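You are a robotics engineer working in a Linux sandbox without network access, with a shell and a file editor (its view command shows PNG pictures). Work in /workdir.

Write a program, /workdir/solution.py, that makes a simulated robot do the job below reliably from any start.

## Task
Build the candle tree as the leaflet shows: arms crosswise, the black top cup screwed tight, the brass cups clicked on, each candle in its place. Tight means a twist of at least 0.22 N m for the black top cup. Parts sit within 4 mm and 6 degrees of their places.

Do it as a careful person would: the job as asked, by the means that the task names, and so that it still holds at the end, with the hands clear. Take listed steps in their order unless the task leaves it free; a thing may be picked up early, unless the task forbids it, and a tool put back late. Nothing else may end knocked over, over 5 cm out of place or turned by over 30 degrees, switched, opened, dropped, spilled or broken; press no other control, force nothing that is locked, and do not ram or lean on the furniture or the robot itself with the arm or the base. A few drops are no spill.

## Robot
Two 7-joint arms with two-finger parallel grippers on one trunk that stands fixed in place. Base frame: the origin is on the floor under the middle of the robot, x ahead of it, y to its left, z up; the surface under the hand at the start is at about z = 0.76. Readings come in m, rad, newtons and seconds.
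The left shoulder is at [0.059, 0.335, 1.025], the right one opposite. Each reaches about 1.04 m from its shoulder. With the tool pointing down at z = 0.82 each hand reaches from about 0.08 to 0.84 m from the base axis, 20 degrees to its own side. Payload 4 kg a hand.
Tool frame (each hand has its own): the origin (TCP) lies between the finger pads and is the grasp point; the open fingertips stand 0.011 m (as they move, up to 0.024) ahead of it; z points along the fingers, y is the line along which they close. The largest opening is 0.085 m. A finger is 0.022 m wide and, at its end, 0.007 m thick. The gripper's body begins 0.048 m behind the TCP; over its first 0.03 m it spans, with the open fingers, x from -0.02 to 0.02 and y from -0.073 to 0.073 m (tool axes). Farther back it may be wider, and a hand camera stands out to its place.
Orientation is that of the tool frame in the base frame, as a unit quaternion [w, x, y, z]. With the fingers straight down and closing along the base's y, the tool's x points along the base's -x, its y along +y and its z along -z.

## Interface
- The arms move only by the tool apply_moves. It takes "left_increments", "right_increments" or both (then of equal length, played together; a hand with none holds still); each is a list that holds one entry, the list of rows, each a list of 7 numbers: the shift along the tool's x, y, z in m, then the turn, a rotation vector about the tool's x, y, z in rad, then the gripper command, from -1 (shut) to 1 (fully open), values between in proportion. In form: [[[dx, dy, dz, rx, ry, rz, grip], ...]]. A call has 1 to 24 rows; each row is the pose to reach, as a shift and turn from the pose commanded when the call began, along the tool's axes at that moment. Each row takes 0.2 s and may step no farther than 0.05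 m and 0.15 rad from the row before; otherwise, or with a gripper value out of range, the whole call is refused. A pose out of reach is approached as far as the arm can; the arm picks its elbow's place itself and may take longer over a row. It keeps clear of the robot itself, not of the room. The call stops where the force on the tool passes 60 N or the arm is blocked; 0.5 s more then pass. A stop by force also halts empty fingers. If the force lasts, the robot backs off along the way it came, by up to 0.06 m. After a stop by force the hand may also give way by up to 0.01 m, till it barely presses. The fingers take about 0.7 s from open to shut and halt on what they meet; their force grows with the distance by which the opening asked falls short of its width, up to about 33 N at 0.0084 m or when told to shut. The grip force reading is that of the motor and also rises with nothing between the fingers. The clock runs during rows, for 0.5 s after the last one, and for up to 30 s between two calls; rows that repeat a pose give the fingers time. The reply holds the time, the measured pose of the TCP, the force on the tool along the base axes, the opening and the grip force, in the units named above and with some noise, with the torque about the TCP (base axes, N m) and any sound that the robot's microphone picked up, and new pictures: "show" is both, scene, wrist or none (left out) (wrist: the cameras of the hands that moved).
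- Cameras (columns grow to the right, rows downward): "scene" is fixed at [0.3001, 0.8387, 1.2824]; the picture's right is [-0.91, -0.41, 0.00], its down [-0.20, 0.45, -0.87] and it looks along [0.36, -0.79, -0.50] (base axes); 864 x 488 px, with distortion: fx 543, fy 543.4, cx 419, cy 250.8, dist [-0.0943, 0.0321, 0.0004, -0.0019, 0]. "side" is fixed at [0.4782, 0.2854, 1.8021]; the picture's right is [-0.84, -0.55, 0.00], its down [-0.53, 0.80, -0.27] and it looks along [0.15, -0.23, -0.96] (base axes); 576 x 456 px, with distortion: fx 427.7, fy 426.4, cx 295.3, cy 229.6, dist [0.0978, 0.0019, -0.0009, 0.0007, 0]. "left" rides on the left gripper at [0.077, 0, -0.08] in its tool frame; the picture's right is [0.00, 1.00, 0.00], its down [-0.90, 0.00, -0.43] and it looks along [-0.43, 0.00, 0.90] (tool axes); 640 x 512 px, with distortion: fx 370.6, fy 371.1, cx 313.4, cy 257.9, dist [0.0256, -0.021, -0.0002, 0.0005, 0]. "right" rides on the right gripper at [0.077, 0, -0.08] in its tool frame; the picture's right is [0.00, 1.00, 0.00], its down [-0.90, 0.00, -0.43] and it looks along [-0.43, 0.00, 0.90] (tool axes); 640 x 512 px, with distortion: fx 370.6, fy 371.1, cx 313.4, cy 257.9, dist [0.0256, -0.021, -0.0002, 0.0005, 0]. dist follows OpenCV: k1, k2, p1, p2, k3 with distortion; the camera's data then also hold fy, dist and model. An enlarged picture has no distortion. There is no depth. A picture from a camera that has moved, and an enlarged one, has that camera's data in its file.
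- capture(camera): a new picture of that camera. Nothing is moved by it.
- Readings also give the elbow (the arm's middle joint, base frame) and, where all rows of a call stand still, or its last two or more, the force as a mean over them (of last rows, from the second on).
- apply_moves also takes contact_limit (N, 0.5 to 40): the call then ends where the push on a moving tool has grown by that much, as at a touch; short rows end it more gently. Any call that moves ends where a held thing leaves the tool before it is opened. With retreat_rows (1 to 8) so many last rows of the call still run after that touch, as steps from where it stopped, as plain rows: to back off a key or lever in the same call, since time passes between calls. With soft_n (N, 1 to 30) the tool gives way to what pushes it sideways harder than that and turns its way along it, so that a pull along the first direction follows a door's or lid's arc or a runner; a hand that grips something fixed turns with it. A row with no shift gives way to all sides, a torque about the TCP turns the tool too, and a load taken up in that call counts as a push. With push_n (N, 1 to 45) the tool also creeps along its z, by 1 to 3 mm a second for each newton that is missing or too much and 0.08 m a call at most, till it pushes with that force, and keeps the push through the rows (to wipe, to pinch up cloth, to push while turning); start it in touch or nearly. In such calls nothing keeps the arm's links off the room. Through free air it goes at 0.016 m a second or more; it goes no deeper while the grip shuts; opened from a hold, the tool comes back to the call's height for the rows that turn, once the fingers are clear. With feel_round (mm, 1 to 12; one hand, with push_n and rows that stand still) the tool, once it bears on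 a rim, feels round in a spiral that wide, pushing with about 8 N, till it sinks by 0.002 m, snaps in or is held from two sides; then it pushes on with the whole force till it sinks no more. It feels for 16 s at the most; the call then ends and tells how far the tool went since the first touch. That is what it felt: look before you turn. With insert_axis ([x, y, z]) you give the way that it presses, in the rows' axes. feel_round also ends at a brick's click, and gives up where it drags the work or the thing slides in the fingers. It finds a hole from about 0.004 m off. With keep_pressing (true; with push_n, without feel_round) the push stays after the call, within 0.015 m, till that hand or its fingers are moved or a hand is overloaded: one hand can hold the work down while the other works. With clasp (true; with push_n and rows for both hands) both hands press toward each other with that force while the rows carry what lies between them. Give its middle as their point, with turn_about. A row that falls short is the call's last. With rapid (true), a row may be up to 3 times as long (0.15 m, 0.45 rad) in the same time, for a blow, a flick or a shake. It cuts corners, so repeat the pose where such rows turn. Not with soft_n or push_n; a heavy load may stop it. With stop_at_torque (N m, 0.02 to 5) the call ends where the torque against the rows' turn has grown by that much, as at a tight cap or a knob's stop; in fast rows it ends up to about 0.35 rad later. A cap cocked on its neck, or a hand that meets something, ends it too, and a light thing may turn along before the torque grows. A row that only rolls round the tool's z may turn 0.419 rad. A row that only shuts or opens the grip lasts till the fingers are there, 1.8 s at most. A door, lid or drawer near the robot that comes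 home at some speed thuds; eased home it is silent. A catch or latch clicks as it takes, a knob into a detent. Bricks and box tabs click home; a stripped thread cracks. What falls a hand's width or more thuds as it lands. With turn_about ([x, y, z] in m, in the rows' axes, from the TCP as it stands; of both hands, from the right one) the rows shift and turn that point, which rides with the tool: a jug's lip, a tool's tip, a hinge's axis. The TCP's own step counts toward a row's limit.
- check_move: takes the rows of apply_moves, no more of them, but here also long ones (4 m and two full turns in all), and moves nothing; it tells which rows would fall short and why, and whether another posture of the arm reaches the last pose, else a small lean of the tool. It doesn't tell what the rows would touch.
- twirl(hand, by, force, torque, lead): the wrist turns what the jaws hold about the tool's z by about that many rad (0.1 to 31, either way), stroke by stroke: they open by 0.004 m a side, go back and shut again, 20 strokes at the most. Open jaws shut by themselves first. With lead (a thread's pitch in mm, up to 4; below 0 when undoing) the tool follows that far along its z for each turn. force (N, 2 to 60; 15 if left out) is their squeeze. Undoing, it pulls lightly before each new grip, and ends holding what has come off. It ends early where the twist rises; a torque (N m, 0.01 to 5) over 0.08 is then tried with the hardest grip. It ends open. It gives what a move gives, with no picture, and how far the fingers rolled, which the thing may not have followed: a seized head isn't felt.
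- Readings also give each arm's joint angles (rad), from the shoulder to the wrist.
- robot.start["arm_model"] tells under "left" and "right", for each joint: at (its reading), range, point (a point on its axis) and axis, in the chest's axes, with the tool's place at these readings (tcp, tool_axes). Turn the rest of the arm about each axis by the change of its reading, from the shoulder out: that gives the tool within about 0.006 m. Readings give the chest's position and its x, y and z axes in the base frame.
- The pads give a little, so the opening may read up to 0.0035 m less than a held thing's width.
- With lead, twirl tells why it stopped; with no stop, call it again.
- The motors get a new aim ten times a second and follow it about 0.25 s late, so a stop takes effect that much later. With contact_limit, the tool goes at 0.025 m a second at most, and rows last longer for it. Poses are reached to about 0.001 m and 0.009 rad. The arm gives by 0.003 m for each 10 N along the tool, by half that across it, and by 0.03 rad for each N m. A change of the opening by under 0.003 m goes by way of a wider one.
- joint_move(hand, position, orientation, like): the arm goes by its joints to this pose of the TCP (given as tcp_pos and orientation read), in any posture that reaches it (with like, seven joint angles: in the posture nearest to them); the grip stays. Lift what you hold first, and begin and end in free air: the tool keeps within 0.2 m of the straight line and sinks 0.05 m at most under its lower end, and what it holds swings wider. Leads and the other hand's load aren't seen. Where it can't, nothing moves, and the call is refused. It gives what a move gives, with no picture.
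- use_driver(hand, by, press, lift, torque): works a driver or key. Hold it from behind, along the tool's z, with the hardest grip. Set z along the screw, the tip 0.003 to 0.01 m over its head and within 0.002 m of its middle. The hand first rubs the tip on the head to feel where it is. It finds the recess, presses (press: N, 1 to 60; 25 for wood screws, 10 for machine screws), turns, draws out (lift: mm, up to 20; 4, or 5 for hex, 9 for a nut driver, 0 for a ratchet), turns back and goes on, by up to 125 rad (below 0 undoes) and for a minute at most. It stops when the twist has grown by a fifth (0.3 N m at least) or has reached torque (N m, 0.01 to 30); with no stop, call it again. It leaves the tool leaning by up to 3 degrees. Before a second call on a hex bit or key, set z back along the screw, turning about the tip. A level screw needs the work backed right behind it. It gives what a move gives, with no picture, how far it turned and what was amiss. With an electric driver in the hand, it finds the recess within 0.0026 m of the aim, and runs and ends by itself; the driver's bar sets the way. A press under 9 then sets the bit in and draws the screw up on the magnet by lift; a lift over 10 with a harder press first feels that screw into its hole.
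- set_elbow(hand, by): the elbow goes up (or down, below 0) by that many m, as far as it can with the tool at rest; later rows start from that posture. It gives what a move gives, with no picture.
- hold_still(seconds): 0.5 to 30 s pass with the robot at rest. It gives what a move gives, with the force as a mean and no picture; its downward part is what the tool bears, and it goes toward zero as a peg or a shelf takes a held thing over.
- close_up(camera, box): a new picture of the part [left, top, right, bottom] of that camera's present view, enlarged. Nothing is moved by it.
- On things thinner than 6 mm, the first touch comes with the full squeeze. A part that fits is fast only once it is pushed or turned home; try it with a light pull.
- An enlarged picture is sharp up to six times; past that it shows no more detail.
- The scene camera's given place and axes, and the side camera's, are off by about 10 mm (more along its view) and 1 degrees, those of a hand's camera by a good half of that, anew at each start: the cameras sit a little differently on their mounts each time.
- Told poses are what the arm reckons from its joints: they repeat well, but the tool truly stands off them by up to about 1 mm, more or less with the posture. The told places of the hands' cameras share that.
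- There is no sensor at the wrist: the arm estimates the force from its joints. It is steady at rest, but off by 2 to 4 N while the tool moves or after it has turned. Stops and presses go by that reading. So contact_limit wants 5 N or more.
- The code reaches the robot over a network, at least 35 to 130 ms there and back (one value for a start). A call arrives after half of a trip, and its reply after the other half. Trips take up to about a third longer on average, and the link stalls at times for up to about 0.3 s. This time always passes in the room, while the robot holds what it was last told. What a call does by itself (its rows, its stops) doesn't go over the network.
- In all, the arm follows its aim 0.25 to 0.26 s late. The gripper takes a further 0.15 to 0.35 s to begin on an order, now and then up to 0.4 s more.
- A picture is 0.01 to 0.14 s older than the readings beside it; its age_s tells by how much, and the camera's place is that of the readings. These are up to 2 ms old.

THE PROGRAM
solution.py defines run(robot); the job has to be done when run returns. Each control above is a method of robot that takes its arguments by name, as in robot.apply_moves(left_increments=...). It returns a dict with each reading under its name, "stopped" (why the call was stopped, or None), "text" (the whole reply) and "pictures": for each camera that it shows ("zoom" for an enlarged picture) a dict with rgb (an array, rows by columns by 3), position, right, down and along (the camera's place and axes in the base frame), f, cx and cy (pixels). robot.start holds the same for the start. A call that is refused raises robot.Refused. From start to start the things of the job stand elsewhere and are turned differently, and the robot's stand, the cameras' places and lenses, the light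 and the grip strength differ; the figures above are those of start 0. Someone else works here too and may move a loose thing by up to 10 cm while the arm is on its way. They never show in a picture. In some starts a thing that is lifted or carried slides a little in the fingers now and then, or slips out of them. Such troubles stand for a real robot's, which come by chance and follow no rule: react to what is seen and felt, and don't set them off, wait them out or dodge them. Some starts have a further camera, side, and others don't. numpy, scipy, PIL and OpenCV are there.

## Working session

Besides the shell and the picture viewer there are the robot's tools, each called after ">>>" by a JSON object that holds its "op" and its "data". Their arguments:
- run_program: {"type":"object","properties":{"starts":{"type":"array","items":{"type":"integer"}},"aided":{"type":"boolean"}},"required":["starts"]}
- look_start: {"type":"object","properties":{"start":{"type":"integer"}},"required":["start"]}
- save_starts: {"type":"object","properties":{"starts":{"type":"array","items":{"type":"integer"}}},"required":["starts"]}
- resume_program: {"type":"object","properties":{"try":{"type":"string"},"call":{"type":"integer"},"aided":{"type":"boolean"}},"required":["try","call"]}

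Start 0 reads:
t: 0.0
left_tcp_pos: [0.4293, 0.1651, 1.0556]
left_orientation: [0.001, 0.001, 1.0, 0.0]
left_contact_force: [0.0, 0.0, 0.0]
left_torque: [0.0, 0.0, 0.0]
left_width: 0.0853
left_grasp_force: 0.0
left_joint angles: [-0.192, 0.339, -0.843, 1.539, 0.257, 1.377, 2.47]
left_elbow: [0.191, 0.363, 1.4231]
right_tcp_pos: [0.5113, -0.1852, 1.034]
right_orientation: [0.0, 0.0, 1.0, 0.0]
right_contact_force: [0.0, 0.0, 0.0]
right_torque: [0.0, 0.0, 0.0]
right_width: 0.0853
right_grasp_force: 0.1
right_joint angles: [-0.18, 0.531, -0.824, 1.36, 0.386, 1.415, 2.506]
right_elbow: [0.2642, -0.3751, 1.3899]
chest position: [0.0001, -0.0001, 1.0248]
chest axes: [[1.0, -0.0002, 0.0], [0.0002, 1.0, 0.0], [0.0, 0.0, 1.0]]
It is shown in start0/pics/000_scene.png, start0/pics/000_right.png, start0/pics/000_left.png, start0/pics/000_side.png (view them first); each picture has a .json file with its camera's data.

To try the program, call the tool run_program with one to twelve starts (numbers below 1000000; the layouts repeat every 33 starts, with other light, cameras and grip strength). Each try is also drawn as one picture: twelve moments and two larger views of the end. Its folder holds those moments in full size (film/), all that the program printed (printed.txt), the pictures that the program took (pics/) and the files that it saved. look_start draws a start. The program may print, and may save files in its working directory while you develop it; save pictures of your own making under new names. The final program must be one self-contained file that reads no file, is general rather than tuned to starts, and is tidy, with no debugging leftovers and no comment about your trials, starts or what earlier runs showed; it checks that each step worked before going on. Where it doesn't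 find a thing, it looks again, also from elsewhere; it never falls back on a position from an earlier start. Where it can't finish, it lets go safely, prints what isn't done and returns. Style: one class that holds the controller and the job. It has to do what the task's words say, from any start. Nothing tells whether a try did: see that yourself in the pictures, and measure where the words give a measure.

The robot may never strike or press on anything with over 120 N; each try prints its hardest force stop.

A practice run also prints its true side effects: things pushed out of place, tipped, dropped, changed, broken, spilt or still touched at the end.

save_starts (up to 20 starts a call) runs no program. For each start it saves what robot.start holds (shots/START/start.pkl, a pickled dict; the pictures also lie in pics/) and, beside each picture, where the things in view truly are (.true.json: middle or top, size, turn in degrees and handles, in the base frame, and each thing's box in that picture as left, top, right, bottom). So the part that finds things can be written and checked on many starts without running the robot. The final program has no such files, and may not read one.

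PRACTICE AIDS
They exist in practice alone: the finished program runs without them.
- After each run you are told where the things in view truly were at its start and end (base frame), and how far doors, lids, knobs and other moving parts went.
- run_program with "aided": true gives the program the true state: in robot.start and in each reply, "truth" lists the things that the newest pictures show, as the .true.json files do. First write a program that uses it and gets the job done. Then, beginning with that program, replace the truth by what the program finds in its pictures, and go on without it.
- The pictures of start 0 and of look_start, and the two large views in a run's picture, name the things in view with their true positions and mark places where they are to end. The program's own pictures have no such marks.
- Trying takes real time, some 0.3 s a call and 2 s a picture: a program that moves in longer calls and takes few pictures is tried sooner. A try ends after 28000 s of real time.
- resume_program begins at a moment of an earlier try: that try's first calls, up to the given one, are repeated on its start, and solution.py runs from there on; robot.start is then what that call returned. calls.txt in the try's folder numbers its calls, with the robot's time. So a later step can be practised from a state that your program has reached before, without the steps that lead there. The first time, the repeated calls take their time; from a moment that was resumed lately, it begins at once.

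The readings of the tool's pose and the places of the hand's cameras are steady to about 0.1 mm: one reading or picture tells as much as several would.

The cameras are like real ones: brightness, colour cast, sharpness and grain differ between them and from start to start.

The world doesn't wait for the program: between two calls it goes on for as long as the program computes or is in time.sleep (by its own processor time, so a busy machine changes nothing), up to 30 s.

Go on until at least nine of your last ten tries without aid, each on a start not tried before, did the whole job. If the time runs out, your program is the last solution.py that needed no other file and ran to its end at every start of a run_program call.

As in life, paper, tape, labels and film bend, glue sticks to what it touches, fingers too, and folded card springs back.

```bash
cd /workdir; ls -laR . | head -100; cat start0/pics/*.json; nproc; free -g; python3 -c "import cv2, scipy, numpy; print(cv2.__version__, scipy.__version__, numpy.__version__)"
```

```text
.:
total 16
drwxr-xr-x  4 agent agent 4096 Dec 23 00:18 .
drwxr-xr-x 22 root  root  4096 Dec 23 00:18 ..
drwxr-xr-x  2 agent agent 4096 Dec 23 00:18 pics
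drwxr-xr-x  3 agent agent 4096 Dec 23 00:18 start0

./pics:
total 8
drwxr-xr-x 2 agent agent 4096 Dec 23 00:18 .
drwxr-xr-x 4 agent agent 4096 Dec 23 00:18 ..

./start0:
total 12
drwxr-xr-x 3 agent agent 4096 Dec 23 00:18 .
drwxr-xr-x 4 agent agent 4096 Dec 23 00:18 ..
drwxr-xr-x 2 agent agent 4096 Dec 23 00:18 pics

./start0/pics:
total 1896
drwxr-xr-x 2 agent agent   4096 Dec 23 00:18 .
drwxr-xr-x 3 agent agent   4096 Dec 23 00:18 ..
-rw-r--r-- 1 agent agent    274 Jan  1  1970 000_left.json
-rw-r--r-- 1 agent agent 426438 Jan  1  1970 000_left.png
-rw-r--r-- 1 agent agent    274 Jan  1  1970 000_right.json
-rw-r--r-- 1 agent agent 471425 Jan  1  1970 000_right.png
-rw-r--r-- 1 agent agent    278 Jan  1  1970 000_scene.json
-rw-r--r-- 1 agent agent 538152 Jan  1  1970 000_scene.png
-rw-r--r-- 1 agent agent    277 Jan  1  1970 000_side.json
-rw-r--r-- 1 agent agent 467715 Jan  1  1970 000_side.png
{"position": [0.3527, 0.1654, 1.1345], "right": [0.0023, 1.0, 0.0003], "down": [0.9012, -0.0022, 0.4334], "along": [0.4334, -0.0007, -0.9012], "f": 370.6, "cx": 313.4, "cy": 257.9, "fy": 371.1, "dist": [0.0256, -0.021, -0.0002, 0.0005, 0], "model": "radial", "age_s": 0.031}{"position": [0.4349, -0.1848, 1.1132], "right": [0.0016, 1.0, 0.0015], "down": [0.9018, -0.0021, 0.4322], "along": [0.4322, 0.0007, -0.9018], "f": 370.6, "cx": 313.4, "cy": 257.9, "fy": 371.1, "dist": [0.0256, -0.021, -0.0002, 0.0005, 0], "model": "radial", "age_s": 0.051}{"position": [0.3001, 0.8387, 1.2824], "right": [-0.9114, -0.4116, 0.0], "down": [-0.2038, 0.4512, -0.8688], "along": [0.3576, -0.7918, -0.4951], "f": 543.0, "cx": 419.0, "cy": 250.8, "fy": 543.4, "dist": [-0.0943, 0.0321, 0.0004, -0.0019, 0], "model": "radial", "age_s": 0.093}{"position": [0.4782, 0.2854, 1.8021], "right": [-0.8355, -0.5495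, 0.0], "down": [-0.5285, 0.8035, -0.2738], "along": [0.1505, -0.2288, -0.9618], "f": 427.7, "cx": 295.3, "cy": 229.6, "fy": 426.4, "dist": [0.0978, 0.0019, -0.0009, 0.0007, 0], "model": "radial", "age_s": 0.077}2
               total        used        free      shared  buff/cache   available
Mem:               3           0           3           0           0           3
Swap:              0           0           0
4.12.0 1.16.1 2.3.5
```

View /workdir/start0/pics/000_scene.png

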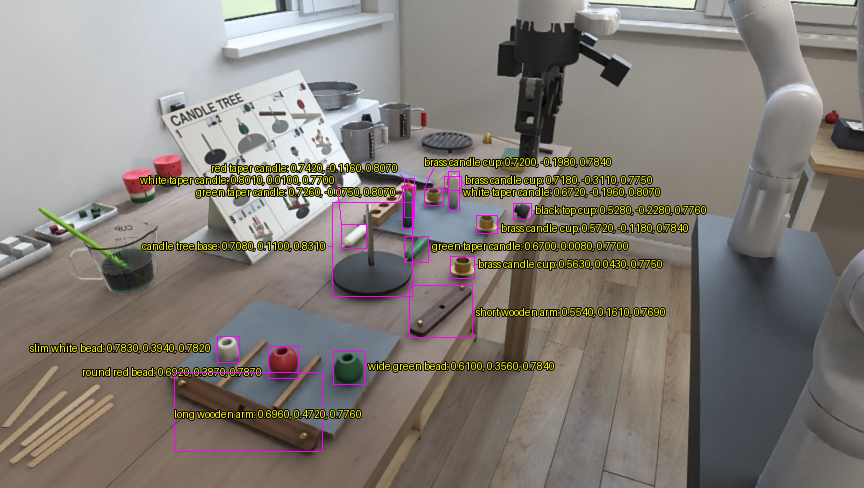

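View /workdir/start0/pics/000_right.png

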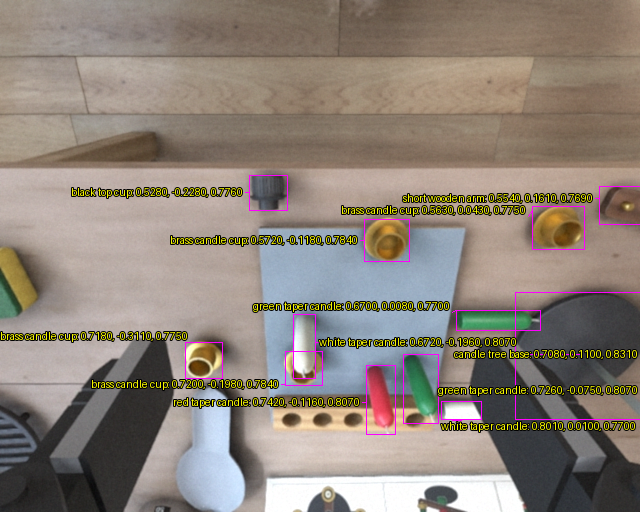

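View /workdir/start0/pics/000_left.png

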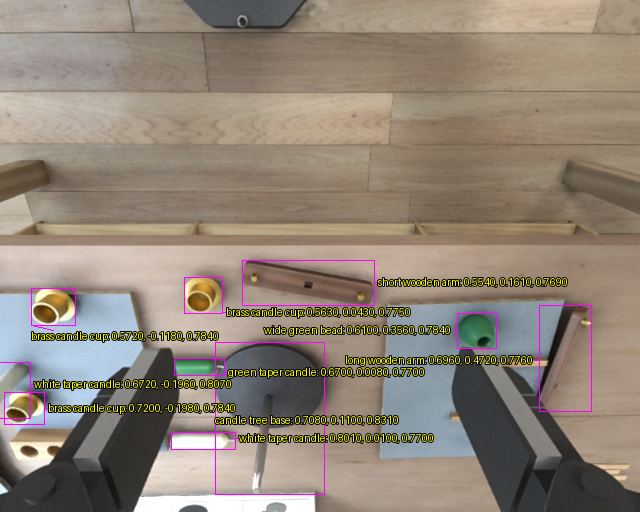

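View /workdir/start0/pics/000_side.png

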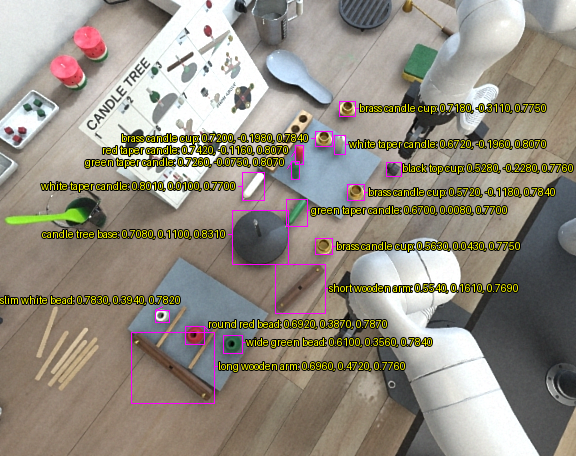

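>>> {"op": "save_starts", "data": {"starts": [0,1,2,3,4,5,6,7,8,9,10,11,12,13,14,15,16,17,18,19]}}

```text
shots/0: start.pkl, pics/000_scene.true.json, pics/000_right.true.json, pics/000_left.true.json, pics/000_side.true.json
shots/1: start.pkl, pics/000_scene.true.json, pics/000_right.true.json, pics/000_left.true.json, pics/000_side.true.json
shots/2: start.pkl, pics/000_scene.true.json, pics/000_right.true.json, pics/000_left.true.json, pics/000_side.true.json
shots/3: start.pkl, pics/000_scene.true.json, pics/000_right.true.json, pics/000_left.true.json, pics/000_side.true.json
shots/4: start.pkl, pics/000_scene.true.json, pics/000_right.true.json, pics/000_left.true.json, pics/000_side.true.json
shots/5: start.pkl, pics/000_scene.true.json, pics/000_right.true.json, pics/000_left.true.json, pics/000_side.true.json
shots/6: start.pkl, pics/000_scene.true.json, pics/000_right.true.json, pics/000_left.true.json, pics/000_side.true.json
shots/7: start.pkl, pics/000_scene.true.json, pics/000_right.true.json, pics/000_left.true.json, pics/000_side.true.json
shots/8: start.pkl, pics/000_scene.true.json, pics/000_right.true.json, pics/000_left.true.json, pics/000_side.true.json
shots/9: start.pkl, pics/000_scene.true.json, pics/000_right.true.json, pics/000_left.true.json, pics/000_side.true.json
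shots/10: start.pkl, pics/000_scene.true.json, pics/000_right.true.json, pics/000_left.true.json, pics/000_side.true.json
shots/11: start.pkl, pics/000_scene.true.json, pics/000_right.true.json, pics/000_left.true.json, pics/000_side.true.json
shots/12: start.pkl, pics/000_scene.true.json, pics/000_right.true.json, pics/000_left.true.json, pics/000_side.true.json
shots/13: start.pkl, pics/000_scene.true.json, pics/000_right.true.json, pics/000_left.true.json, pics/000_side.true.json
shots/14: start.pkl, pics/000_scene.true.json, pics/000_right.true.json, pics/000_left.true.json, pics/000_side.true.json
shots/15: start.pkl, pics/000_scene.true.json, pics/000_right.true.json, pics/000_left.true.json, pics/000_side.true.json
shots/16: start.pkl, pics/000_scene.true.json, pics/000_right.true.json, pics/000_left.true.json, pics/000_side.true.json
shots/17: start.pkl, pics/000_scene.true.json, pics/000_right.true.json, pics/000_left.true.json, pics/000_side.true.json
shots/18: start.pkl, pics/000_scene.true.json, pics/000_right.true.json, pics/000_left.true.json, pics/000_side.true.json
shots/19: start.pkl, pics/000_scene.true.json, pics/000_right.true.json, pics/000_left.true.json, pics/000_side.true.json
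```

```bash
cd /workdir; ls -R shots/0 shots/1; cat shots/0/pics/000_scene.true.json; echo; python3 -c "
import pickle
d=pickle.load(open('shots/0/start.pkl','rb'))
for k,v in d.items():
    if k=='pictures':
        for c,p in v.items(): print(c,{a:(b if a!='rgb' else b.shape) for a,b in p.items()})
    else: print(k,':',v)
"; pip list 2>/dev/null; which gcc g++ clang cc; df -h /workdir /tmp
```

```text
shots/0:
pics
start.pkl

shots/0/pics:
000_left.json
000_left.png
000_left.true.json
000_right.json
000_right.png
000_right.true.json
000_scene.json
000_scene.png
000_scene.true.json
000_side.json
000_side.png
000_side.true.json

shots/1:
pics
start.pkl

shots/1/pics:
000_left.json
000_left.png
000_left.true.json
000_right.json
000_right.png
000_right.true.json
000_scene.json
000_scene.png
000_scene.true.json
000_side.json
000_side.png
000_side.true.json
{"time_s": 0.0, "things": [{"name": "candle tree base", "centre": [0.708, 0.11, 0.831], "size": [0.14, 0.14, 0.142], "yaw": -33.0, "tilt": 0, "foot_top_z": [0.76, 0.902], "box": [332, 202, 412, 296]}, {"name": "wide green bead", "centre": [0.61, 0.356, 0.784], "size": [0.04, 0.038, 0.03], "yaw": 110.0, "tilt": 0, "foot_top_z": [0.769, 0.799], "box": [333, 351, 364, 384]}, {"name": "round red bead", "centre": [0.692, 0.387, 0.787], "size": [0.039, 0.037, 0.036], "yaw": -6.0, "tilt": 0, "foot_top_z": [0.769, 0.805], "box": [268, 346, 298, 378]}, {"name": "slim white bead", "centre": [0.783, 0.394, 0.782], "size": [0.026, 0.025, 0.026], "yaw": -21.0, "tilt": 0, "foot_top_z": [0.769, 0.795], "box": [217, 336, 239, 362]}, {"name": "long wooden arm", "centre": [0.696, 0.472, 0.776], "size": [0.224, 0.028, 0.018], "yaw": 178.0, "tilt": 41, "foot_top_z": [0.76, 0.792], "box": [174, 372, 322, 451]}, {"name": "short wooden arm",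 "centre": [0.554, 0.161, 0.769], "size": [0.148, 0.028, 0.018], "yaw": 78.0, "tilt": 0, "foot_top_z": [0.76, 0.778], "box": [409, 285, 472, 337]}, {"name": "green taper candle", "centre": [0.726, -0.075, 0.807], "size": [0.02, 0.02, 0.076], "yaw": 49.0, "tilt": 0, "foot_top_z": [0.769, 0.845], "box": [402, 187, 413, 228]}, {"name": "green taper candle", "centre": [0.67, 0.008, 0.77], "size": [0.02, 0.02, 0.076], "yaw": 0.0, "tilt": 90, "foot_top_z": [0.756, 0.784], "box": [404, 236, 428, 262]}, {"name": "white taper candle", "centre": [0.672, -0.196, 0.807], "size": [0.02, 0.02, 0.076], "yaw": 75.0, "tilt": 0, "foot_top_z": [0.769, 0.845], "box": [448, 171, 459, 210]}, {"name": "white taper candle", "centre": [0.801, 0.01, 0.77], "size": [0.02, 0.02, 0.076], "yaw": 0.0, "tilt": 90, "foot_top_z": [0.756, 0.784], "box": [341, 224, 366, 248]}, {"name": "red taper candle", "centre": [0.742, -0.116, 0.807], "size": [0.02, 0.02, 0.076], "yaw": -167.0, "tilt": 0, "foot_top_z": [0.769, 0.845], "box": [404, 178, 414, 217]}, {"name": "black top cup", "centre": [0.528, -0.228, 0.776], "size": [0.035, 0.035, 0.03], "yaw": -99.0, "tilt": 101, "foot_top_z": [0.749, 0.804], "box": [513, 203, 531, 219]}, {"name": "brass candle cup", "centre": [0.572, -0.118, 0.784], "size": [0.042, 0.042, 0.03], "yaw": -132.0, "tilt": 0, "foot_top_z": [0.769, 0.799], "box": [476, 215, 497, 233]}, {"name": "brass candle cup", "centre": [0.563, 0.043, 0.775], "size": [0.042, 0.042, 0.03], "yaw": -19.0, "tilt": 0, "foot_top_z": [0.76, 0.79], "box": [450, 256, 474, 278]}, {"name": "brass candle cup", "centre": [0.718, -0.311, 0.775], "size": [0.042, 0.042, 0.03], "yaw": 102.0, "tilt": 0, "foot_top_z": [0.76, 0.79], "box": [444, 176, 461, 190]}, {"name": "brass candle cup", "centre": [0.72, -0.198, 0.784],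 "size": [0.042, 0.042, 0.03], "yaw": -90.0, "tilt": 0, "foot_top_z": [0.769, 0.799], "box": [424, 188, 443, 205]}]}
stopped : None
text : t: 0.0
left_tcp_pos: [0.4293, 0.1651, 1.0556]
left_orientation: [0.001, 0.001, 1.0, 0.0]
left_contact_force: [0.0, 0.0, 0.0]
left_torque: [0.0, 0.0, 0.0]
left_width: 0.0853
left_grasp_force: 0.0
left_joint angles: [-0.192, 0.339, -0.843, 1.539, 0.257, 1.377, 2.47]
left_elbow: [0.191, 0.363, 1.4231]
right_tcp_pos: [0.5113, -0.1852, 1.034]
right_orientation: [0.0, 0.0, 1.0, 0.0]
right_contact_force: [0.0, 0.0, 0.0]
right_torque: [0.0, 0.0, 0.0]
right_width: 0.0853
right_grasp_force: 0.1
right_joint angles: [-0.18, 0.531, -0.824, 1.36, 0.386, 1.415, 2.506]
right_elbow: [0.2642, -0.3751, 1.3899]
chest position: [0.0001, -0.0001, 1.0248]
chest axes: [[1.0, -0.0002, 0.0], [0.0002, 1.0, 0.0], [0.0, 0.0, 1.0]]
t : 0.0
left_tcp_pos : [0.4293, 0.1651, 1.0556]
left_orientation : [0.001, 0.001, 1.0, 0.0]
left_contact_force : [0.0, 0.0, 0.0]
left_torque : [0.0, 0.0, 0.0]
left_width : 0.0853
left_grasp_force : 0.0
left_joint angles : [-0.192, 0.339, -0.843, 1.539, 0.257, 1.377, 2.47]
left_elbow : [0.191, 0.363, 1.4231]
right_tcp_pos : [0.5113, -0.1852, 1.034]
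right_orientation : [0.0, 0.0, 1.0, 0.0]
right_contact_force : [0.0, 0.0, 0.0]
right_torque : [0.0, 0.0, 0.0]
right_width : 0.0853
right_grasp_force : 0.1
right_joint angles : [-0.18, 0.531, -0.824, 1.36, 0.386, 1.415, 2.506]
right_elbow : [0.2642, -0.3751, 1.3899]
chest position : [0.0001, -0.0001, 1.0248]
chest axes : [[1.0, -0.0002, 0.0], [0.0002, 1.0, 0.0], [0.0, 0.0, 1.0]]
scene {'position': array([0.3001, 0.8387, 1.2824]), 'right': array([-0.9114, -0.4116,  0.    ]), 'down': array([-0.2038,  0.4512, -0.8688]), 'along': array([ 0.3576, -0.7918, -0.4951]), 'f': 543.0, 'cx': 419.0, 'cy': 250.8, 'fy': 543.4, 'dist': array([-0.0943,  0.0321,  0.0004, -0.0019,  0.    ]), 'model': 'radial', 'age_s': 0.093, 'rgb': (488, 864, 3)}
right {'position': array([ 0.4349, -0.1848,  1.1132]), 'right': array([0.0016, 1.    , 0.0015]), 'down': array([ 0.9018, -0.0021,  0.4322]), 'along': array([ 4.322e-01,  7.000e-04, -9.018e-01]), 'f': 370.6, 'cx': 313.4, 'cy': 257.9, 'fy': 371.1, 'dist': array([ 0.0256, -0.021 , -0.0002,  0.0005,  0.    ]), 'model': 'radial', 'age_s': 0.051, 'rgb': (512, 640, 3)}
left {'position': array([0.3527, 0.1654, 1.1345]), 'right': array([2.3e-03, 1.0e+00, 3.0e-04]), 'down': array([ 0.9012, -0.0022,  0.4334]), 'along': array([ 4.334e-01, -7.000e-04, -9.012e-01]), 'f': 370.6, 'cx': 313.4, 'cy': 257.9, 'fy': 371.1, 'dist': array([ 0.0256, -0.021 , -0.0002,  0.0005,  0.    ]), 'model': 'radial', 'age_s': 0.031, 'rgb': (512, 640, 3)}
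side {'position': array([0.4782, 0.2854, 1.8021]), 'right': array([-0.8355, -0.5495,  0.    ]), 'down': array([-0.5285,  0.8035, -0.2738]), 'along': array([ 0.1505, -0.2288, -0.9618]), 'f': 427.7, 'cx': 295.3, 'cy': 229.6, 'fy': 426.4, 'dist': array([ 0.0978,  0.0019, -0.0009,  0.0007,  0.    ]), 'model': 'radial', 'age_s': 0.077, 'rgb': (456, 576, 3)}
arm_model : {'left': {'at': [-0.19181, 0.3379, -0.84387, 1.53938, 0.25587, 1.37724, 2.46982], 'range': [[-3.05433, 3.05433], [-2.19911, 2.19911], [-3.05433, 3.05433], [0.03491, 2.53073], [-3.05433, 3.05433], [-2.04204, 2.04204], [-3.05433, 3.05433]], 'point': [[0.06, 0.33, -0.1284], [0.059, 0.3353, 0.0], [0.1262, 0.3548, 0.1985], [0.1911, 0.3631, 0.3985], [0.3475, 0.2306, 0.3604], [0.4287, 0.1657, 0.3402], [0.4289, 0.1654, 0.1727]], 'axis': [[0.0, 0.0, -1.0], [-0.1906, 0.9817, 0.0], [0.3254, 0.0632, 0.9435], [0.5654, 0.7868, -0.2477], [0.7678, -0.6117, -0.1906], [0.6233, 0.782, 0.0007], [0.0018, -0.0006, -1.0]], 'slides': [False, False, False, False, False, False, False], 'tcp': [0.4292, 0.1653, 0.0307], 'tool_axes': [[-1.0, 0.0011, -0.0018], [0.0011, 1.0, -0.0006], [0.0018, -0.0006, -1.0]]}, 'right': {'at': [-0.17925, 0.53093, -0.82449, 1.35909, 0.38554, 1.41459, 2.50682], 'range': [[-3.05433, 3.05433], [-2.19911, 2.19911], [-3.05433, 3.05433], [0.03491, 2.53073], [-3.05433, 3.05433], [-2.04204, 2.04204], [-3.05433, 3.05433]], 'point': [[0.06, -0.33, -0.1284], [0.059, -0.3353, 0.0], [0.1627, -0.3605, 0.1814], [0.2643, -0.3746, 0.3652], [0.427, -0.2476, 0.3353], [0.5112, -0.1854, 0.3189], [0.5111, -0.1852, 0.1514]], 'axis': [[0.0, 0.0, 1.0], [0.1782, 0.984, 0.0], [-0.4982, 0.0902, -0.8624], [-0.5021, 0.7809, 0.3718], [-0.7958, -0.5854, 0.1549], [-0.5925, 0.8056, 0.0003], [-0.0003, -0.0006, 1.0]], 'slides': [False, False, False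, False, False, False, False], 'tcp': [0.5112, -0.1851, 0.0094], 'tool_axes': [[-1.0, 0.0006, -0.0003], [0.0006, 1.0, 0.0006], [0.0003, 0.0006, -1.0]]}}
Filesystem      Size  Used Avail Use% Mounted on
/dev/vda        252G  1.5G   80G   2% /
/dev/vda        252G  1.5G   80G   2% /which: no gcc in (/usr/local/sbin:/usr/local/bin:/usr/sbin:/usr/bin:/sbin:/bin)
which: no g++ in (/usr/local/sbin:/usr/local/bin:/usr/sbin:/usr/bin:/sbin:/bin)
which: no clang in (/usr/local/sbin:/usr/local/bin:/usr/sbin:/usr/bin:/sbin:/bin)
which: no cc in (/usr/local/sbin:/usr/local/bin:/usr/sbin:/usr/bin:/sbin:/bin)
```

```bash
cd /workdir; python3 --version; python3 -c "
import pkgutil
print([m.name for m in pkgutil.iter_modules() if 'site-packages' in str(m.module_finder) or 'dist-packages' in str(m.module_finder)])"
mkdir -p tools; cat > tools/summ.py <<'E'
import json,glob,sys,pickle
for s in sys.argv[1:]:
    things={}
    d=pickle.load(open(f'shots/{s}/start.pkl','rb'))
    for f in sorted(glob.glob(f'shots/{s}/pics/*.true.json')):
        for t in json.load(open(f))['things']:
            things.setdefault((t['name'],tuple(t['centre'])),t)
    print('== start',s,list(d['pictures']),d['left_tcp_pos'],d['right_tcp_pos'],d['chest position'], 'scene',d['pictures']['scene']['position'])
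    for k,t in sorted(things.items()):
        print('  %-20s'%t['name'],t['centre'],t['size'],t['yaw'],t['tilt'],t['foot_top_z'],{a:b for a,b in t.items() if a not in('name','centre','size','yaw','tilt','foot_top_z','box')} or '')
E
python3 tools/summ.py 1 2 3 4 5 6
```

```text
Python 3.13.15
['OpenGL', 'PIL', 'absl', 'etils', 'fsspec', 'glfw', 'importlib_resources', 'mujoco', 'numpy', 'scipy', 'typing_extensions', 'zipp']
== start 1 ['scene', 'right', 'left', 'side'] [0.4424, 0.1256, 1.0839] [0.4024, -0.2231, 1.1063] [0.0, -0.0001, 1.0248] scene [0.3137 0.9042 1.2983]
  black top cup        [0.615, -0.058, 0.775] [0.035, 0.035, 0.03] 163.0 0 [0.76, 0.79] 
  brass candle cup     [0.555, -0.32, 0.775] [0.042, 0.042, 0.03] -52.0 0 [0.76, 0.79] 
  brass candle cup     [0.58, -0.148, 0.784] [0.042, 0.042, 0.03] 96.0 0 [0.769, 0.799] 
  brass candle cup     [0.681, -0.122, 0.775] [0.042, 0.042, 0.03] 37.0 0 [0.76, 0.79] 
  brass candle cup     [0.72, -0.336, 0.784] [0.042, 0.042, 0.03] -74.0 0 [0.769, 0.799] 
  candle tree base     [0.747, 0.014, 0.831] [0.14, 0.14, 0.142] -86.0 0 [0.76, 0.902] 
  green taper candle   [0.601, -0.227, 0.807] [0.02, 0.02, 0.076] 7.0 0 [0.769, 0.845] 
  green taper candle   [0.684, -0.217, 0.807] [0.02, 0.02, 0.076] 91.0 0 [0.769, 0.845] 
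  long wooden arm      [0.736, 0.437, 0.775] [0.224, 0.028, 0.018] 82.0 3 [0.76, 0.79] 
  red taper candle     [0.745, -0.213, 0.807] [0.02, 0.02, 0.076] 25.0 0 [0.769, 0.845] 
  round red bead       [0.681, 0.13, 0.778] [0.039, 0.037, 0.036] -71.0 0 [0.76, 0.796] 
  short wooden arm     [0.684, 0.266, 0.784] [0.148, 0.028, 0.018] -17.0 5 [0.769, 0.799] 
  slim white bead      [0.537, 0.261, 0.772] [0.026, 0.025, 0.026] 88.0 90 [0.756, 0.789] 
  white taper candle   [0.667, -0.258, 0.807] [0.02, 0.02, 0.076] -111.0 0 [0.769, 0.845] 
  white taper candle   [0.764, -0.263, 0.807] [0.02, 0.02, 0.076] -146.0 0 [0.769, 0.845] 
  wide green bead      [0.565, 0.071, 0.775] [0.04, 0.038, 0.03] 124.0 0 [0.76, 0.79] 
== start 2 ['scene', 'right', 'left', 'side'] [0.535, 0.0968, 1.0068] [0.4772, -0.2596, 1.0585] [0.0, 0.0002, 1.0247] scene [ 0.4058 -0.8633  1.3072]
  black top cup        [0.467, -0.253, 0.784] [0.035, 0.035, 0.03] 144.0 0 [0.769, 0.799] 
  brass candle cup     [0.501, -0.034, 0.775] [0.042, 0.042, 0.03] 164.0 0 [0.76, 0.79] 
  brass candle cup     [0.509, -0.118, 0.775] [0.042, 0.042, 0.03] 90.0 0 [0.76, 0.79] 
  brass candle cup     [0.56, -0.453, 0.775] [0.042, 0.042, 0.03] -108.0 0 [0.76, 0.79] 
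  brass candle cup     [0.663, -0.156, 0.775] [0.042, 0.042, 0.03] -29.0 0 [0.76, 0.79] 
  candle tree base     [0.635, 0.017, 0.831] [0.14, 0.14, 0.142] -170.0 0 [0.76, 0.902] 
  green taper candle   [0.569, -0.199, 0.807] [0.02, 0.02, 0.076] 76.0 0 [0.769, 0.845] 
  green taper candle   [0.776, -0.31, 0.77] [0.02, 0.02, 0.076] -90.0 90 [0.756, 0.784] 
  long wooden arm      [0.597, 0.422, 0.779] [0.224, 0.028, 0.018] -113.0 6 [0.76, 0.799] 
  red taper candle     [0.585, -0.355, 0.807] [0.02, 0.02, 0.076] -8.0 0 [0.769, 0.845] 
  round red bead       [0.51, 0.048, 0.778] [0.039, 0.037, 0.036] -118.0 0 [0.76, 0.796] 
  short wooden arm     [0.612, 0.272, 0.786] [0.148, 0.028, 0.018] -3.0 0 [0.777, 0.795] 
  slim white bead      [0.499, 0.251, 0.782] [0.026, 0.025, 0.026] -6.0 0 [0.769, 0.795] 
  white taper candle   [0.569, -0.146, 0.77] [0.02, 0.02, 0.076] -11.0 90 [0.757, 0.784] 
  white taper candle   [0.632, -0.361, 0.807] [0.02, 0.02, 0.076] -135.0 0 [0.769, 0.845] 
  wide green bead      [0.633, 0.213, 0.784] [0.04, 0.038, 0.03] 136.0 0 [0.769, 0.799] 
== start 3 ['scene', 'right', 'left', 'side'] [0.4742, 0.2654, 1.043] [0.4512, -0.0858, 1.1119] [0.0, -0.0, 1.0248] scene [0.3324 1.0071 1.1344]
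  black top cup        [0.738, -0.093, 0.784] [0.035, 0.035, 0.03] 89.0 0 [0.769, 0.799] 
  brass candle cup     [0.544, -0.088, 0.775] [0.042, 0.042, 0.03] 130.0 0 [0.76, 0.79] 
  brass candle cup     [0.557, 0.138, 0.775] [0.042, 0.042, 0.03] 98.0 0 [0.76, 0.79] 
  brass candle cup     [0.577, 0.008, 0.784] [0.042, 0.042, 0.03] -118.0 0 [0.769, 0.799] 
  brass candle cup     [0.688, -0.257, 0.775] [0.042, 0.042, 0.03] 171.0 0 [0.76, 0.79] 
  candle tree base     [0.721, 0.211, 0.831] [0.14, 0.14, 0.142] 98.0 0 [0.76, 0.902] 
  green taper candle   [0.6, -0.237, 0.77] [0.02, 0.02, 0.076] -4.0 90 [0.756, 0.784] 
  green taper candle   [0.661, -0.229, 0.77] [0.02, 0.02, 0.076] 163.0 90 [0.756, 0.784] 
  long wooden arm      [0.541, 0.352, 0.769] [0.224, 0.028, 0.018] 92.0 0 [0.76, 0.778] 
  red taper candle     [0.738, -0.156, 0.807] [0.02, 0.02, 0.076] -169.0 0 [0.769, 0.845] 
  round red bead       [0.613, 0.587, 0.778] [0.039, 0.037, 0.036] -44.0 0 [0.76, 0.796] 
  short wooden arm     [0.713, 0.446, 0.786] [0.148, 0.028, 0.018] 2.0 0 [0.777, 0.795] 
  slim white bead      [0.756, 0.371, 0.782] [0.026, 0.025, 0.026] -73.0 0 [0.769, 0.795] 
  white taper candle   [0.616, -0.117, 0.807] [0.02, 0.02, 0.076] -158.0 0 [0.769, 0.845] 
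  white taper candle   [0.625, 0.06, 0.77] [0.02, 0.02, 0.076] -179.0 90 [0.756, 0.785] 
  wide green bead      [0.666, 0.359, 0.784] [0.04, 0.038, 0.03] 1.0 0 [0.769, 0.799] 
== start 4 ['scene', 'right', 'left', 'side'] [0.5128, 0.1814, 1.0101] [0.3988, -0.2277, 1.1042] [-0.0001, -0.0001, 1.0248] scene [0.1263 0.9092 1.1332]
  black top cup        [0.512, 0.003, 0.775] [0.035, 0.035, 0.03] 173.0 0 [0.76, 0.79] 
  brass candle cup     [0.492, -0.286, 0.775] [0.042, 0.042, 0.03] 43.0 0 [0.76, 0.79] 
  brass candle cup     [0.513, -0.073, 0.775] [0.042, 0.042, 0.03] -94.0 0 [0.76, 0.79] 
  brass candle cup     [0.581, -0.2, 0.784] [0.042, 0.042, 0.03] -166.0 0 [0.769, 0.799] 
  brass candle cup     [0.62, -0.291, 0.784] [0.042, 0.042, 0.03] -35.0 0 [0.769, 0.799] 
  candle tree base     [0.675, -0.002, 0.831] [0.14, 0.14, 0.142] -71.0 0 [0.76, 0.902] 
  green taper candle   [0.618, -0.132, 0.807] [0.02, 0.02, 0.076] 148.0 0 [0.769, 0.845] 
  green taper candle   [0.704, -0.175, 0.807] [0.02, 0.02, 0.076] 150.0 0 [0.769, 0.845] 
  long wooden arm      [0.66, 0.446, 0.774] [0.224, 0.028, 0.018] -158.0 5 [0.76, 0.787] 
  red taper candle     [0.47, -0.133, 0.77] [0.02, 0.02, 0.076] 90.0 90 [0.756, 0.784] 
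  round red bead       [0.52, 0.11, 0.778] [0.039, 0.037, 0.036] -54.0 0 [0.76, 0.796] 
  short wooden arm     [0.71, 0.316, 0.786] [0.148, 0.028, 0.018] 147.0 7 [0.769, 0.803] 
  slim white bead      [0.712, 0.204, 0.782] [0.026, 0.025, 0.026] -100.0 0 [0.769, 0.795] 
  white taper candle   [0.665, -0.16, 0.807] [0.02, 0.02, 0.076] -156.0 0 [0.769, 0.845] 
  white taper candle   [0.746, -0.15, 0.811] [0.02, 0.02, 0.076] -90.0 0 [0.773, 0.849] 
  wide green bead      [0.589, 0.202, 0.784] [0.04, 0.038, 0.03] -101.0 0 [0.769, 0.799] 
== start 5 ['scene', 'right', 'left', 'side'] [0.5302, 0.1188, 1.0082] [0.465, -0.2811, 1.0964] [-0.0, 0.0001, 1.0247] scene [ 0.086  -0.7362  1.0884]
  black top cup        [0.665, -0.29, 0.784] [0.035, 0.035, 0.03] -90.0 0 [0.769, 0.799] 
  brass candle cup     [0.569, -0.332, 0.784] [0.042, 0.042, 0.03] -69.0 0 [0.769, 0.799] 
  brass candle cup     [0.583, -0.076, 0.775] [0.042, 0.042, 0.03] -126.0 0 [0.76, 0.79] 
  brass candle cup     [0.583, 0.015, 0.775] [0.042, 0.042, 0.03] -21.0 0 [0.76, 0.79] 
  brass candle cup     [0.719, -0.462, 0.775] [0.042, 0.042, 0.03] -88.0 0 [0.76, 0.79] 
  candle tree base     [0.714, -0.027, 0.831] [0.14, 0.14, 0.142] -93.0 0 [0.76, 0.902] 
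  green taper candle   [0.646, -0.361, 0.807] [0.02, 0.02, 0.076] -71.0 0 [0.769, 0.845] 
  green taper candle   [0.716, -0.202, 0.807] [0.02, 0.02, 0.076] 165.0 0 [0.769, 0.845] 
  long wooden arm      [0.733, 0.28, 0.786] [0.224, 0.028, 0.018] -3.0 0 [0.777, 0.795] 
  red taper candle     [0.76, -0.226, 0.807] [0.02, 0.02, 0.076] -18.0 0 [0.769, 0.845] 
  round red bead       [0.548, 0.27, 0.778] [0.039, 0.037, 0.036] 129.0 0 [0.76, 0.796] 
  short wooden arm     [0.601, 0.121, 0.778] [0.148, 0.028, 0.018] -141.0 0 [0.769, 0.787] 
  slim white bead      [0.747, 0.211, 0.782] [0.026, 0.025, 0.026] 46.0 0 [0.769, 0.795] 
  white taper candle   [0.727, -0.281, 0.807] [0.02, 0.02, 0.076] -145.0 0 [0.769, 0.845] 
  white taper candle   [0.793, -0.176, 0.798] [0.02, 0.02, 0.076] -124.0 0 [0.76, 0.836] 
  wide green bead      [0.659, 0.364, 0.775] [0.04, 0.038, 0.03] 140.0 0 [0.76, 0.79] 
== start 6 ['scene', 'right', 'left', 'side'] [0.479, 0.2558, 1.0289] [0.482, -0.2522, 1.0452] [0.0001, -0.0, 1.0249] scene [ 0.1692 -0.7433  1.2127]
  black top cup        [0.466, -0.362, 0.775] [0.035, 0.035, 0.03] 32.0 0 [0.76, 0.79] 
  brass candle cup     [0.447, 0.15, 0.775] [0.042, 0.042, 0.03] 138.0 0 [0.76, 0.79] 
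  brass candle cup     [0.548, -0.216, 0.784] [0.042, 0.042, 0.03] 28.0 0 [0.769, 0.799] 
  brass candle cup     [0.553, -0.115, 0.784] [0.042, 0.042, 0.03] -152.0 0 [0.769, 0.799] 
  brass candle cup     [0.565, -0.337, 0.775] [0.042, 0.042, 0.03] -62.0 0 [0.76, 0.79] 
  candle tree base     [0.543, 0.029, 0.831] [0.14, 0.14, 0.142] -90.0 0 [0.76, 0.902] 
  green taper candle   [0.661, -0.197, 0.807] [0.02, 0.02, 0.076] -146.0 0 [0.769, 0.845] 
  green taper candle   [0.733, -0.083, 0.798] [0.02, 0.02, 0.076] -63.0 0 [0.76, 0.836] 
  long wooden arm      [0.605, 0.476, 0.774] [0.224, 0.028, 0.018] -156.0 5 [0.76, 0.788] 
  red taper candle     [0.74, -0.198, 0.798] [0.02, 0.02, 0.076] 28.0 0 [0.76, 0.836] 
  round red bead       [0.66, 0.069, 0.778] [0.039, 0.037, 0.036] 139.0 0 [0.76, 0.796] 
  short wooden arm     [0.546, 0.208, 0.776] [0.148, 0.028, 0.018] -69.0 6 [0.76, 0.793] 
  slim white bead      [0.726, 0.367, 0.782] [0.026, 0.025, 0.026] -57.0 0 [0.769, 0.795] 
  white taper candle   [0.484, -0.204, 0.807] [0.02, 0.02, 0.076] -3.0 0 [0.769, 0.845] 
  white taper candle   [0.489, -0.251, 0.807] [0.02, 0.02, 0.076] 79.0 0 [0.769, 0.845] 
  wide green bead      [0.622, 0.25, 0.784] [0.04, 0.038, 0.03] -109.0 0 [0.769, 0.799] 
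```

```bash
cd /workdir; mkdir -p v; cat > tools/mont.py <<'E'
import sys,cv2,numpy as np
def mont(files,out,cols=2,w=None,labels=None):
    ims=[cv2.imread(f) if isinstance(f,str) else f for f in files]
    if w: ims=[cv2.resize(i,(w,int(i.shape[0]*w/i.shape[1])),interpolation=cv2.INTER_AREA) for i in ims]
    H=max(i.shape[0] for i in ims);W=max(i.shape[1] for i in ims)
    rows=(len(ims)+cols-1)//cols
    M=np.zeros((rows*H,cols*W,3),np.uint8)
    for k,i in enumerate(ims):
        i=i.copy()
        l=labels[k] if labels else (files[k][-32:] if isinstance(files[k],str) else '')
        cv2.putText(i,l,(3,14),0,0.45,(0,0,0),3);cv2.putText(i,l,(3,14),0,0.45,(0,255,255),1)
        M[k//cols*H:k//cols*H+i.shape[0],k%cols*W:k%cols*W+i.shape[1]]=i
    cv2.imwrite(out,M)
if __name__=='__main__':
    mont(sys.argv[4:],sys.argv[1],int(sys.argv[2]),int(sys.argv[3]) or None)
E
python3 tools/mont.py v/a.png 2 0 shots/{1,2,3,4,5,6}/pics/000_scene.png
```

```text
(no output)
```

View /workdir/v/a.png

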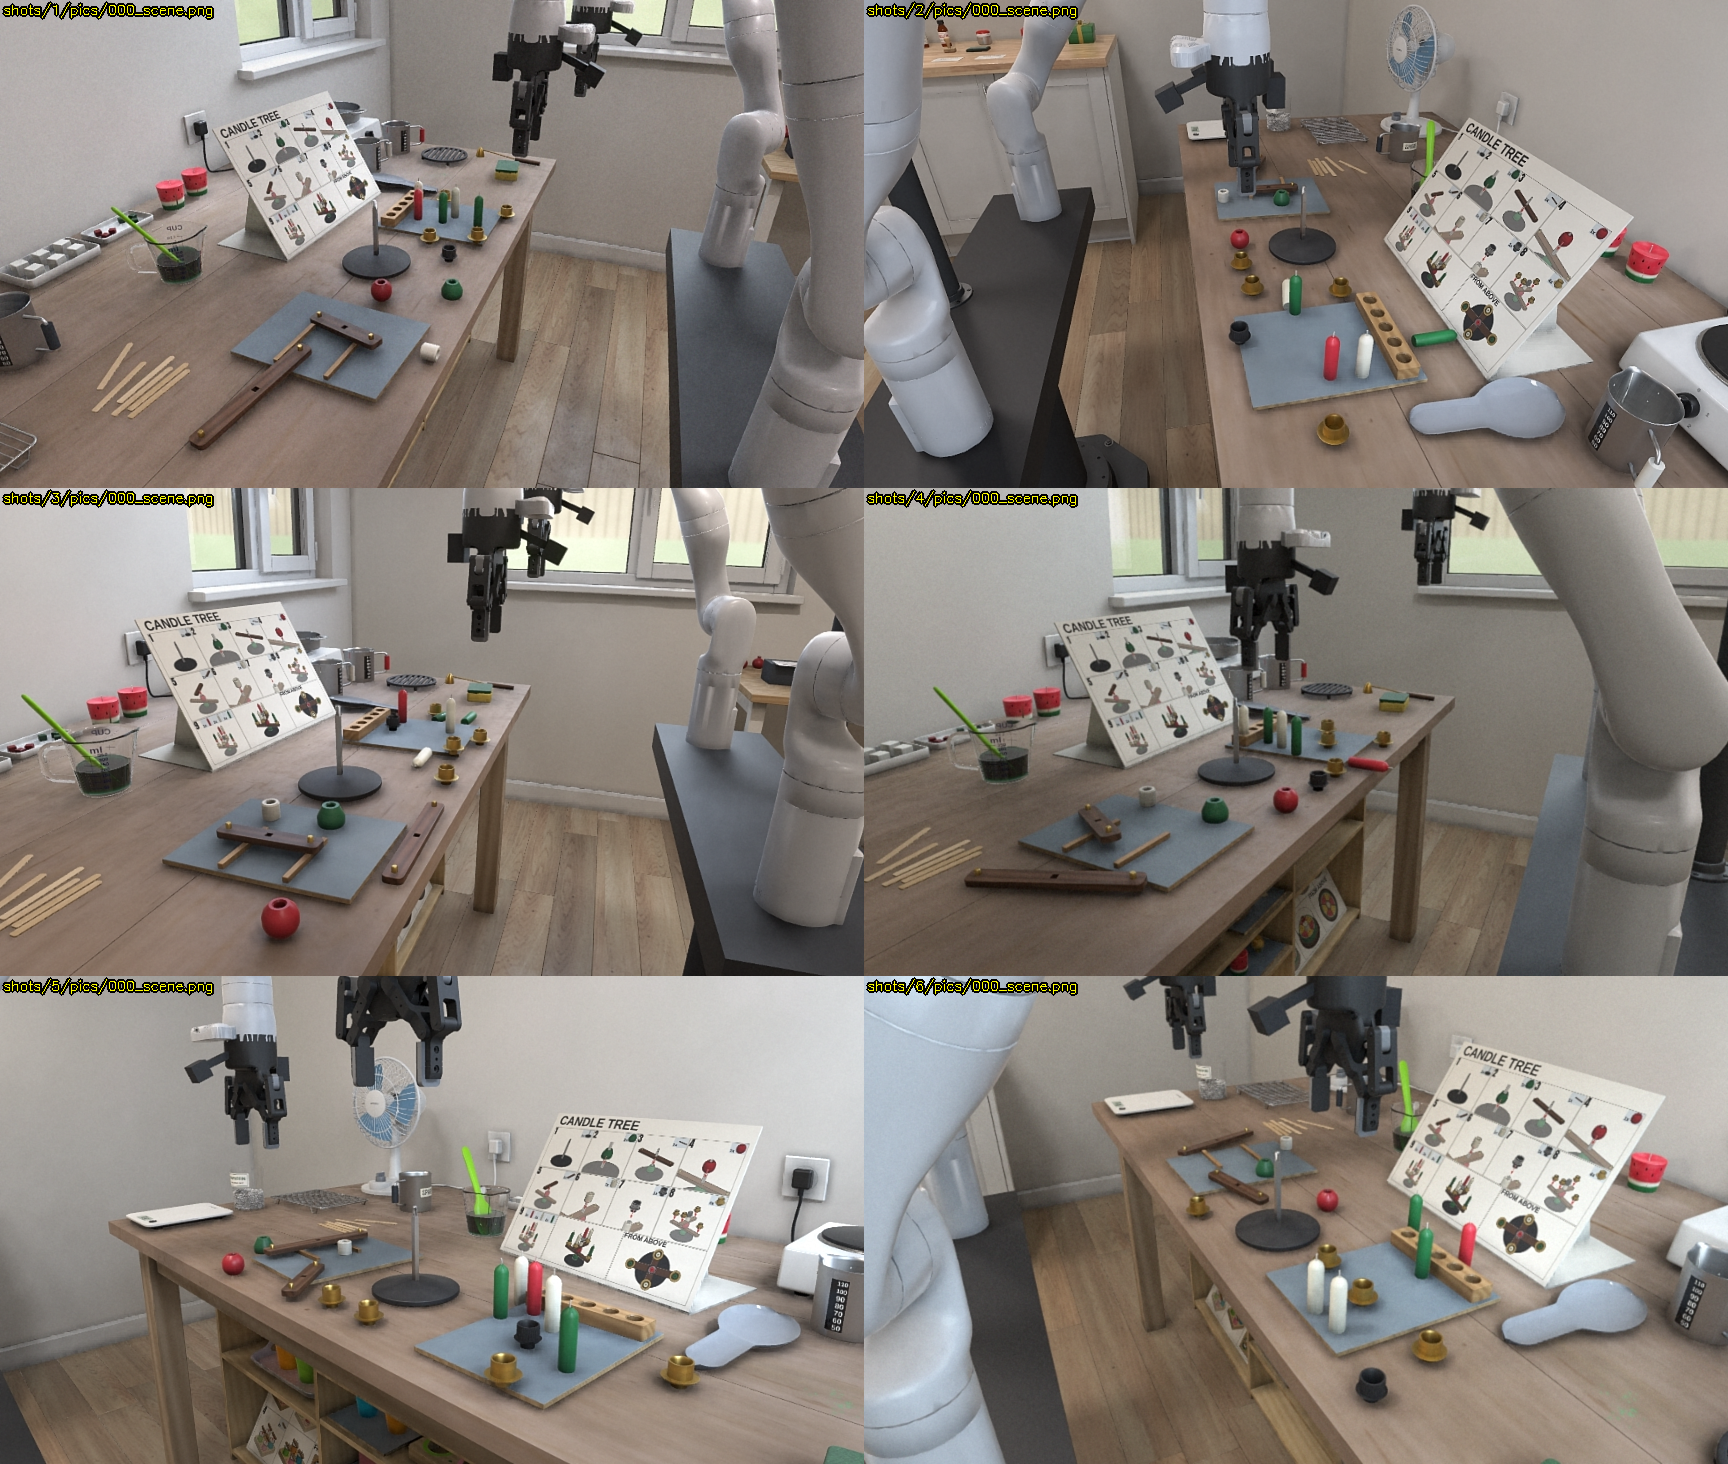

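>>> {"op": "save_starts", "data": {"starts": [20,21,22,23,24,25,26,27,28,29,30,31,32]}}

```text
shots/20: start.pkl, pics/000_scene.true.json, pics/000_right.true.json, pics/000_left.true.json, pics/000_side.true.json
shots/21: start.pkl, pics/000_scene.true.json, pics/000_right.true.json, pics/000_left.true.json, pics/000_side.true.json
shots/22: start.pkl, pics/000_scene.true.json, pics/000_right.true.json, pics/000_left.true.json, pics/000_side.true.json
shots/23: start.pkl, pics/000_scene.true.json, pics/000_right.true.json, pics/000_left.true.json, pics/000_side.true.json
shots/24: start.pkl, pics/000_scene.true.json, pics/000_right.true.json, pics/000_left.true.json, pics/000_side.true.json
shots/25: start.pkl, pics/000_scene.true.json, pics/000_right.true.json, pics/000_left.true.json, pics/000_side.true.json
shots/26: start.pkl, pics/000_scene.true.json, pics/000_right.true.json, pics/000_left.true.json, pics/000_side.true.json
shots/27: start.pkl, pics/000_scene.true.json, pics/000_right.true.json, pics/000_left.true.json, pics/000_side.true.json
shots/28: start.pkl, pics/000_scene.true.json, pics/000_right.true.json, pics/000_left.true.json, pics/000_side.true.json
shots/29: start.pkl, pics/000_scene.true.json, pics/000_right.true.json, pics/000_left.true.json, pics/000_side.true.json
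shots/30: start.pkl, pics/000_scene.true.json, pics/000_right.true.json, pics/000_left.true.json, pics/000_side.true.json
shots/31: start.pkl, pics/000_scene.true.json, pics/000_right.true.json, pics/000_left.true.json, pics/000_side.true.json
shots/32: start.pkl, pics/000_scene.true.json, pics/000_right.true.json, pics/000_left.true.json, pics/000_side.true.json
```

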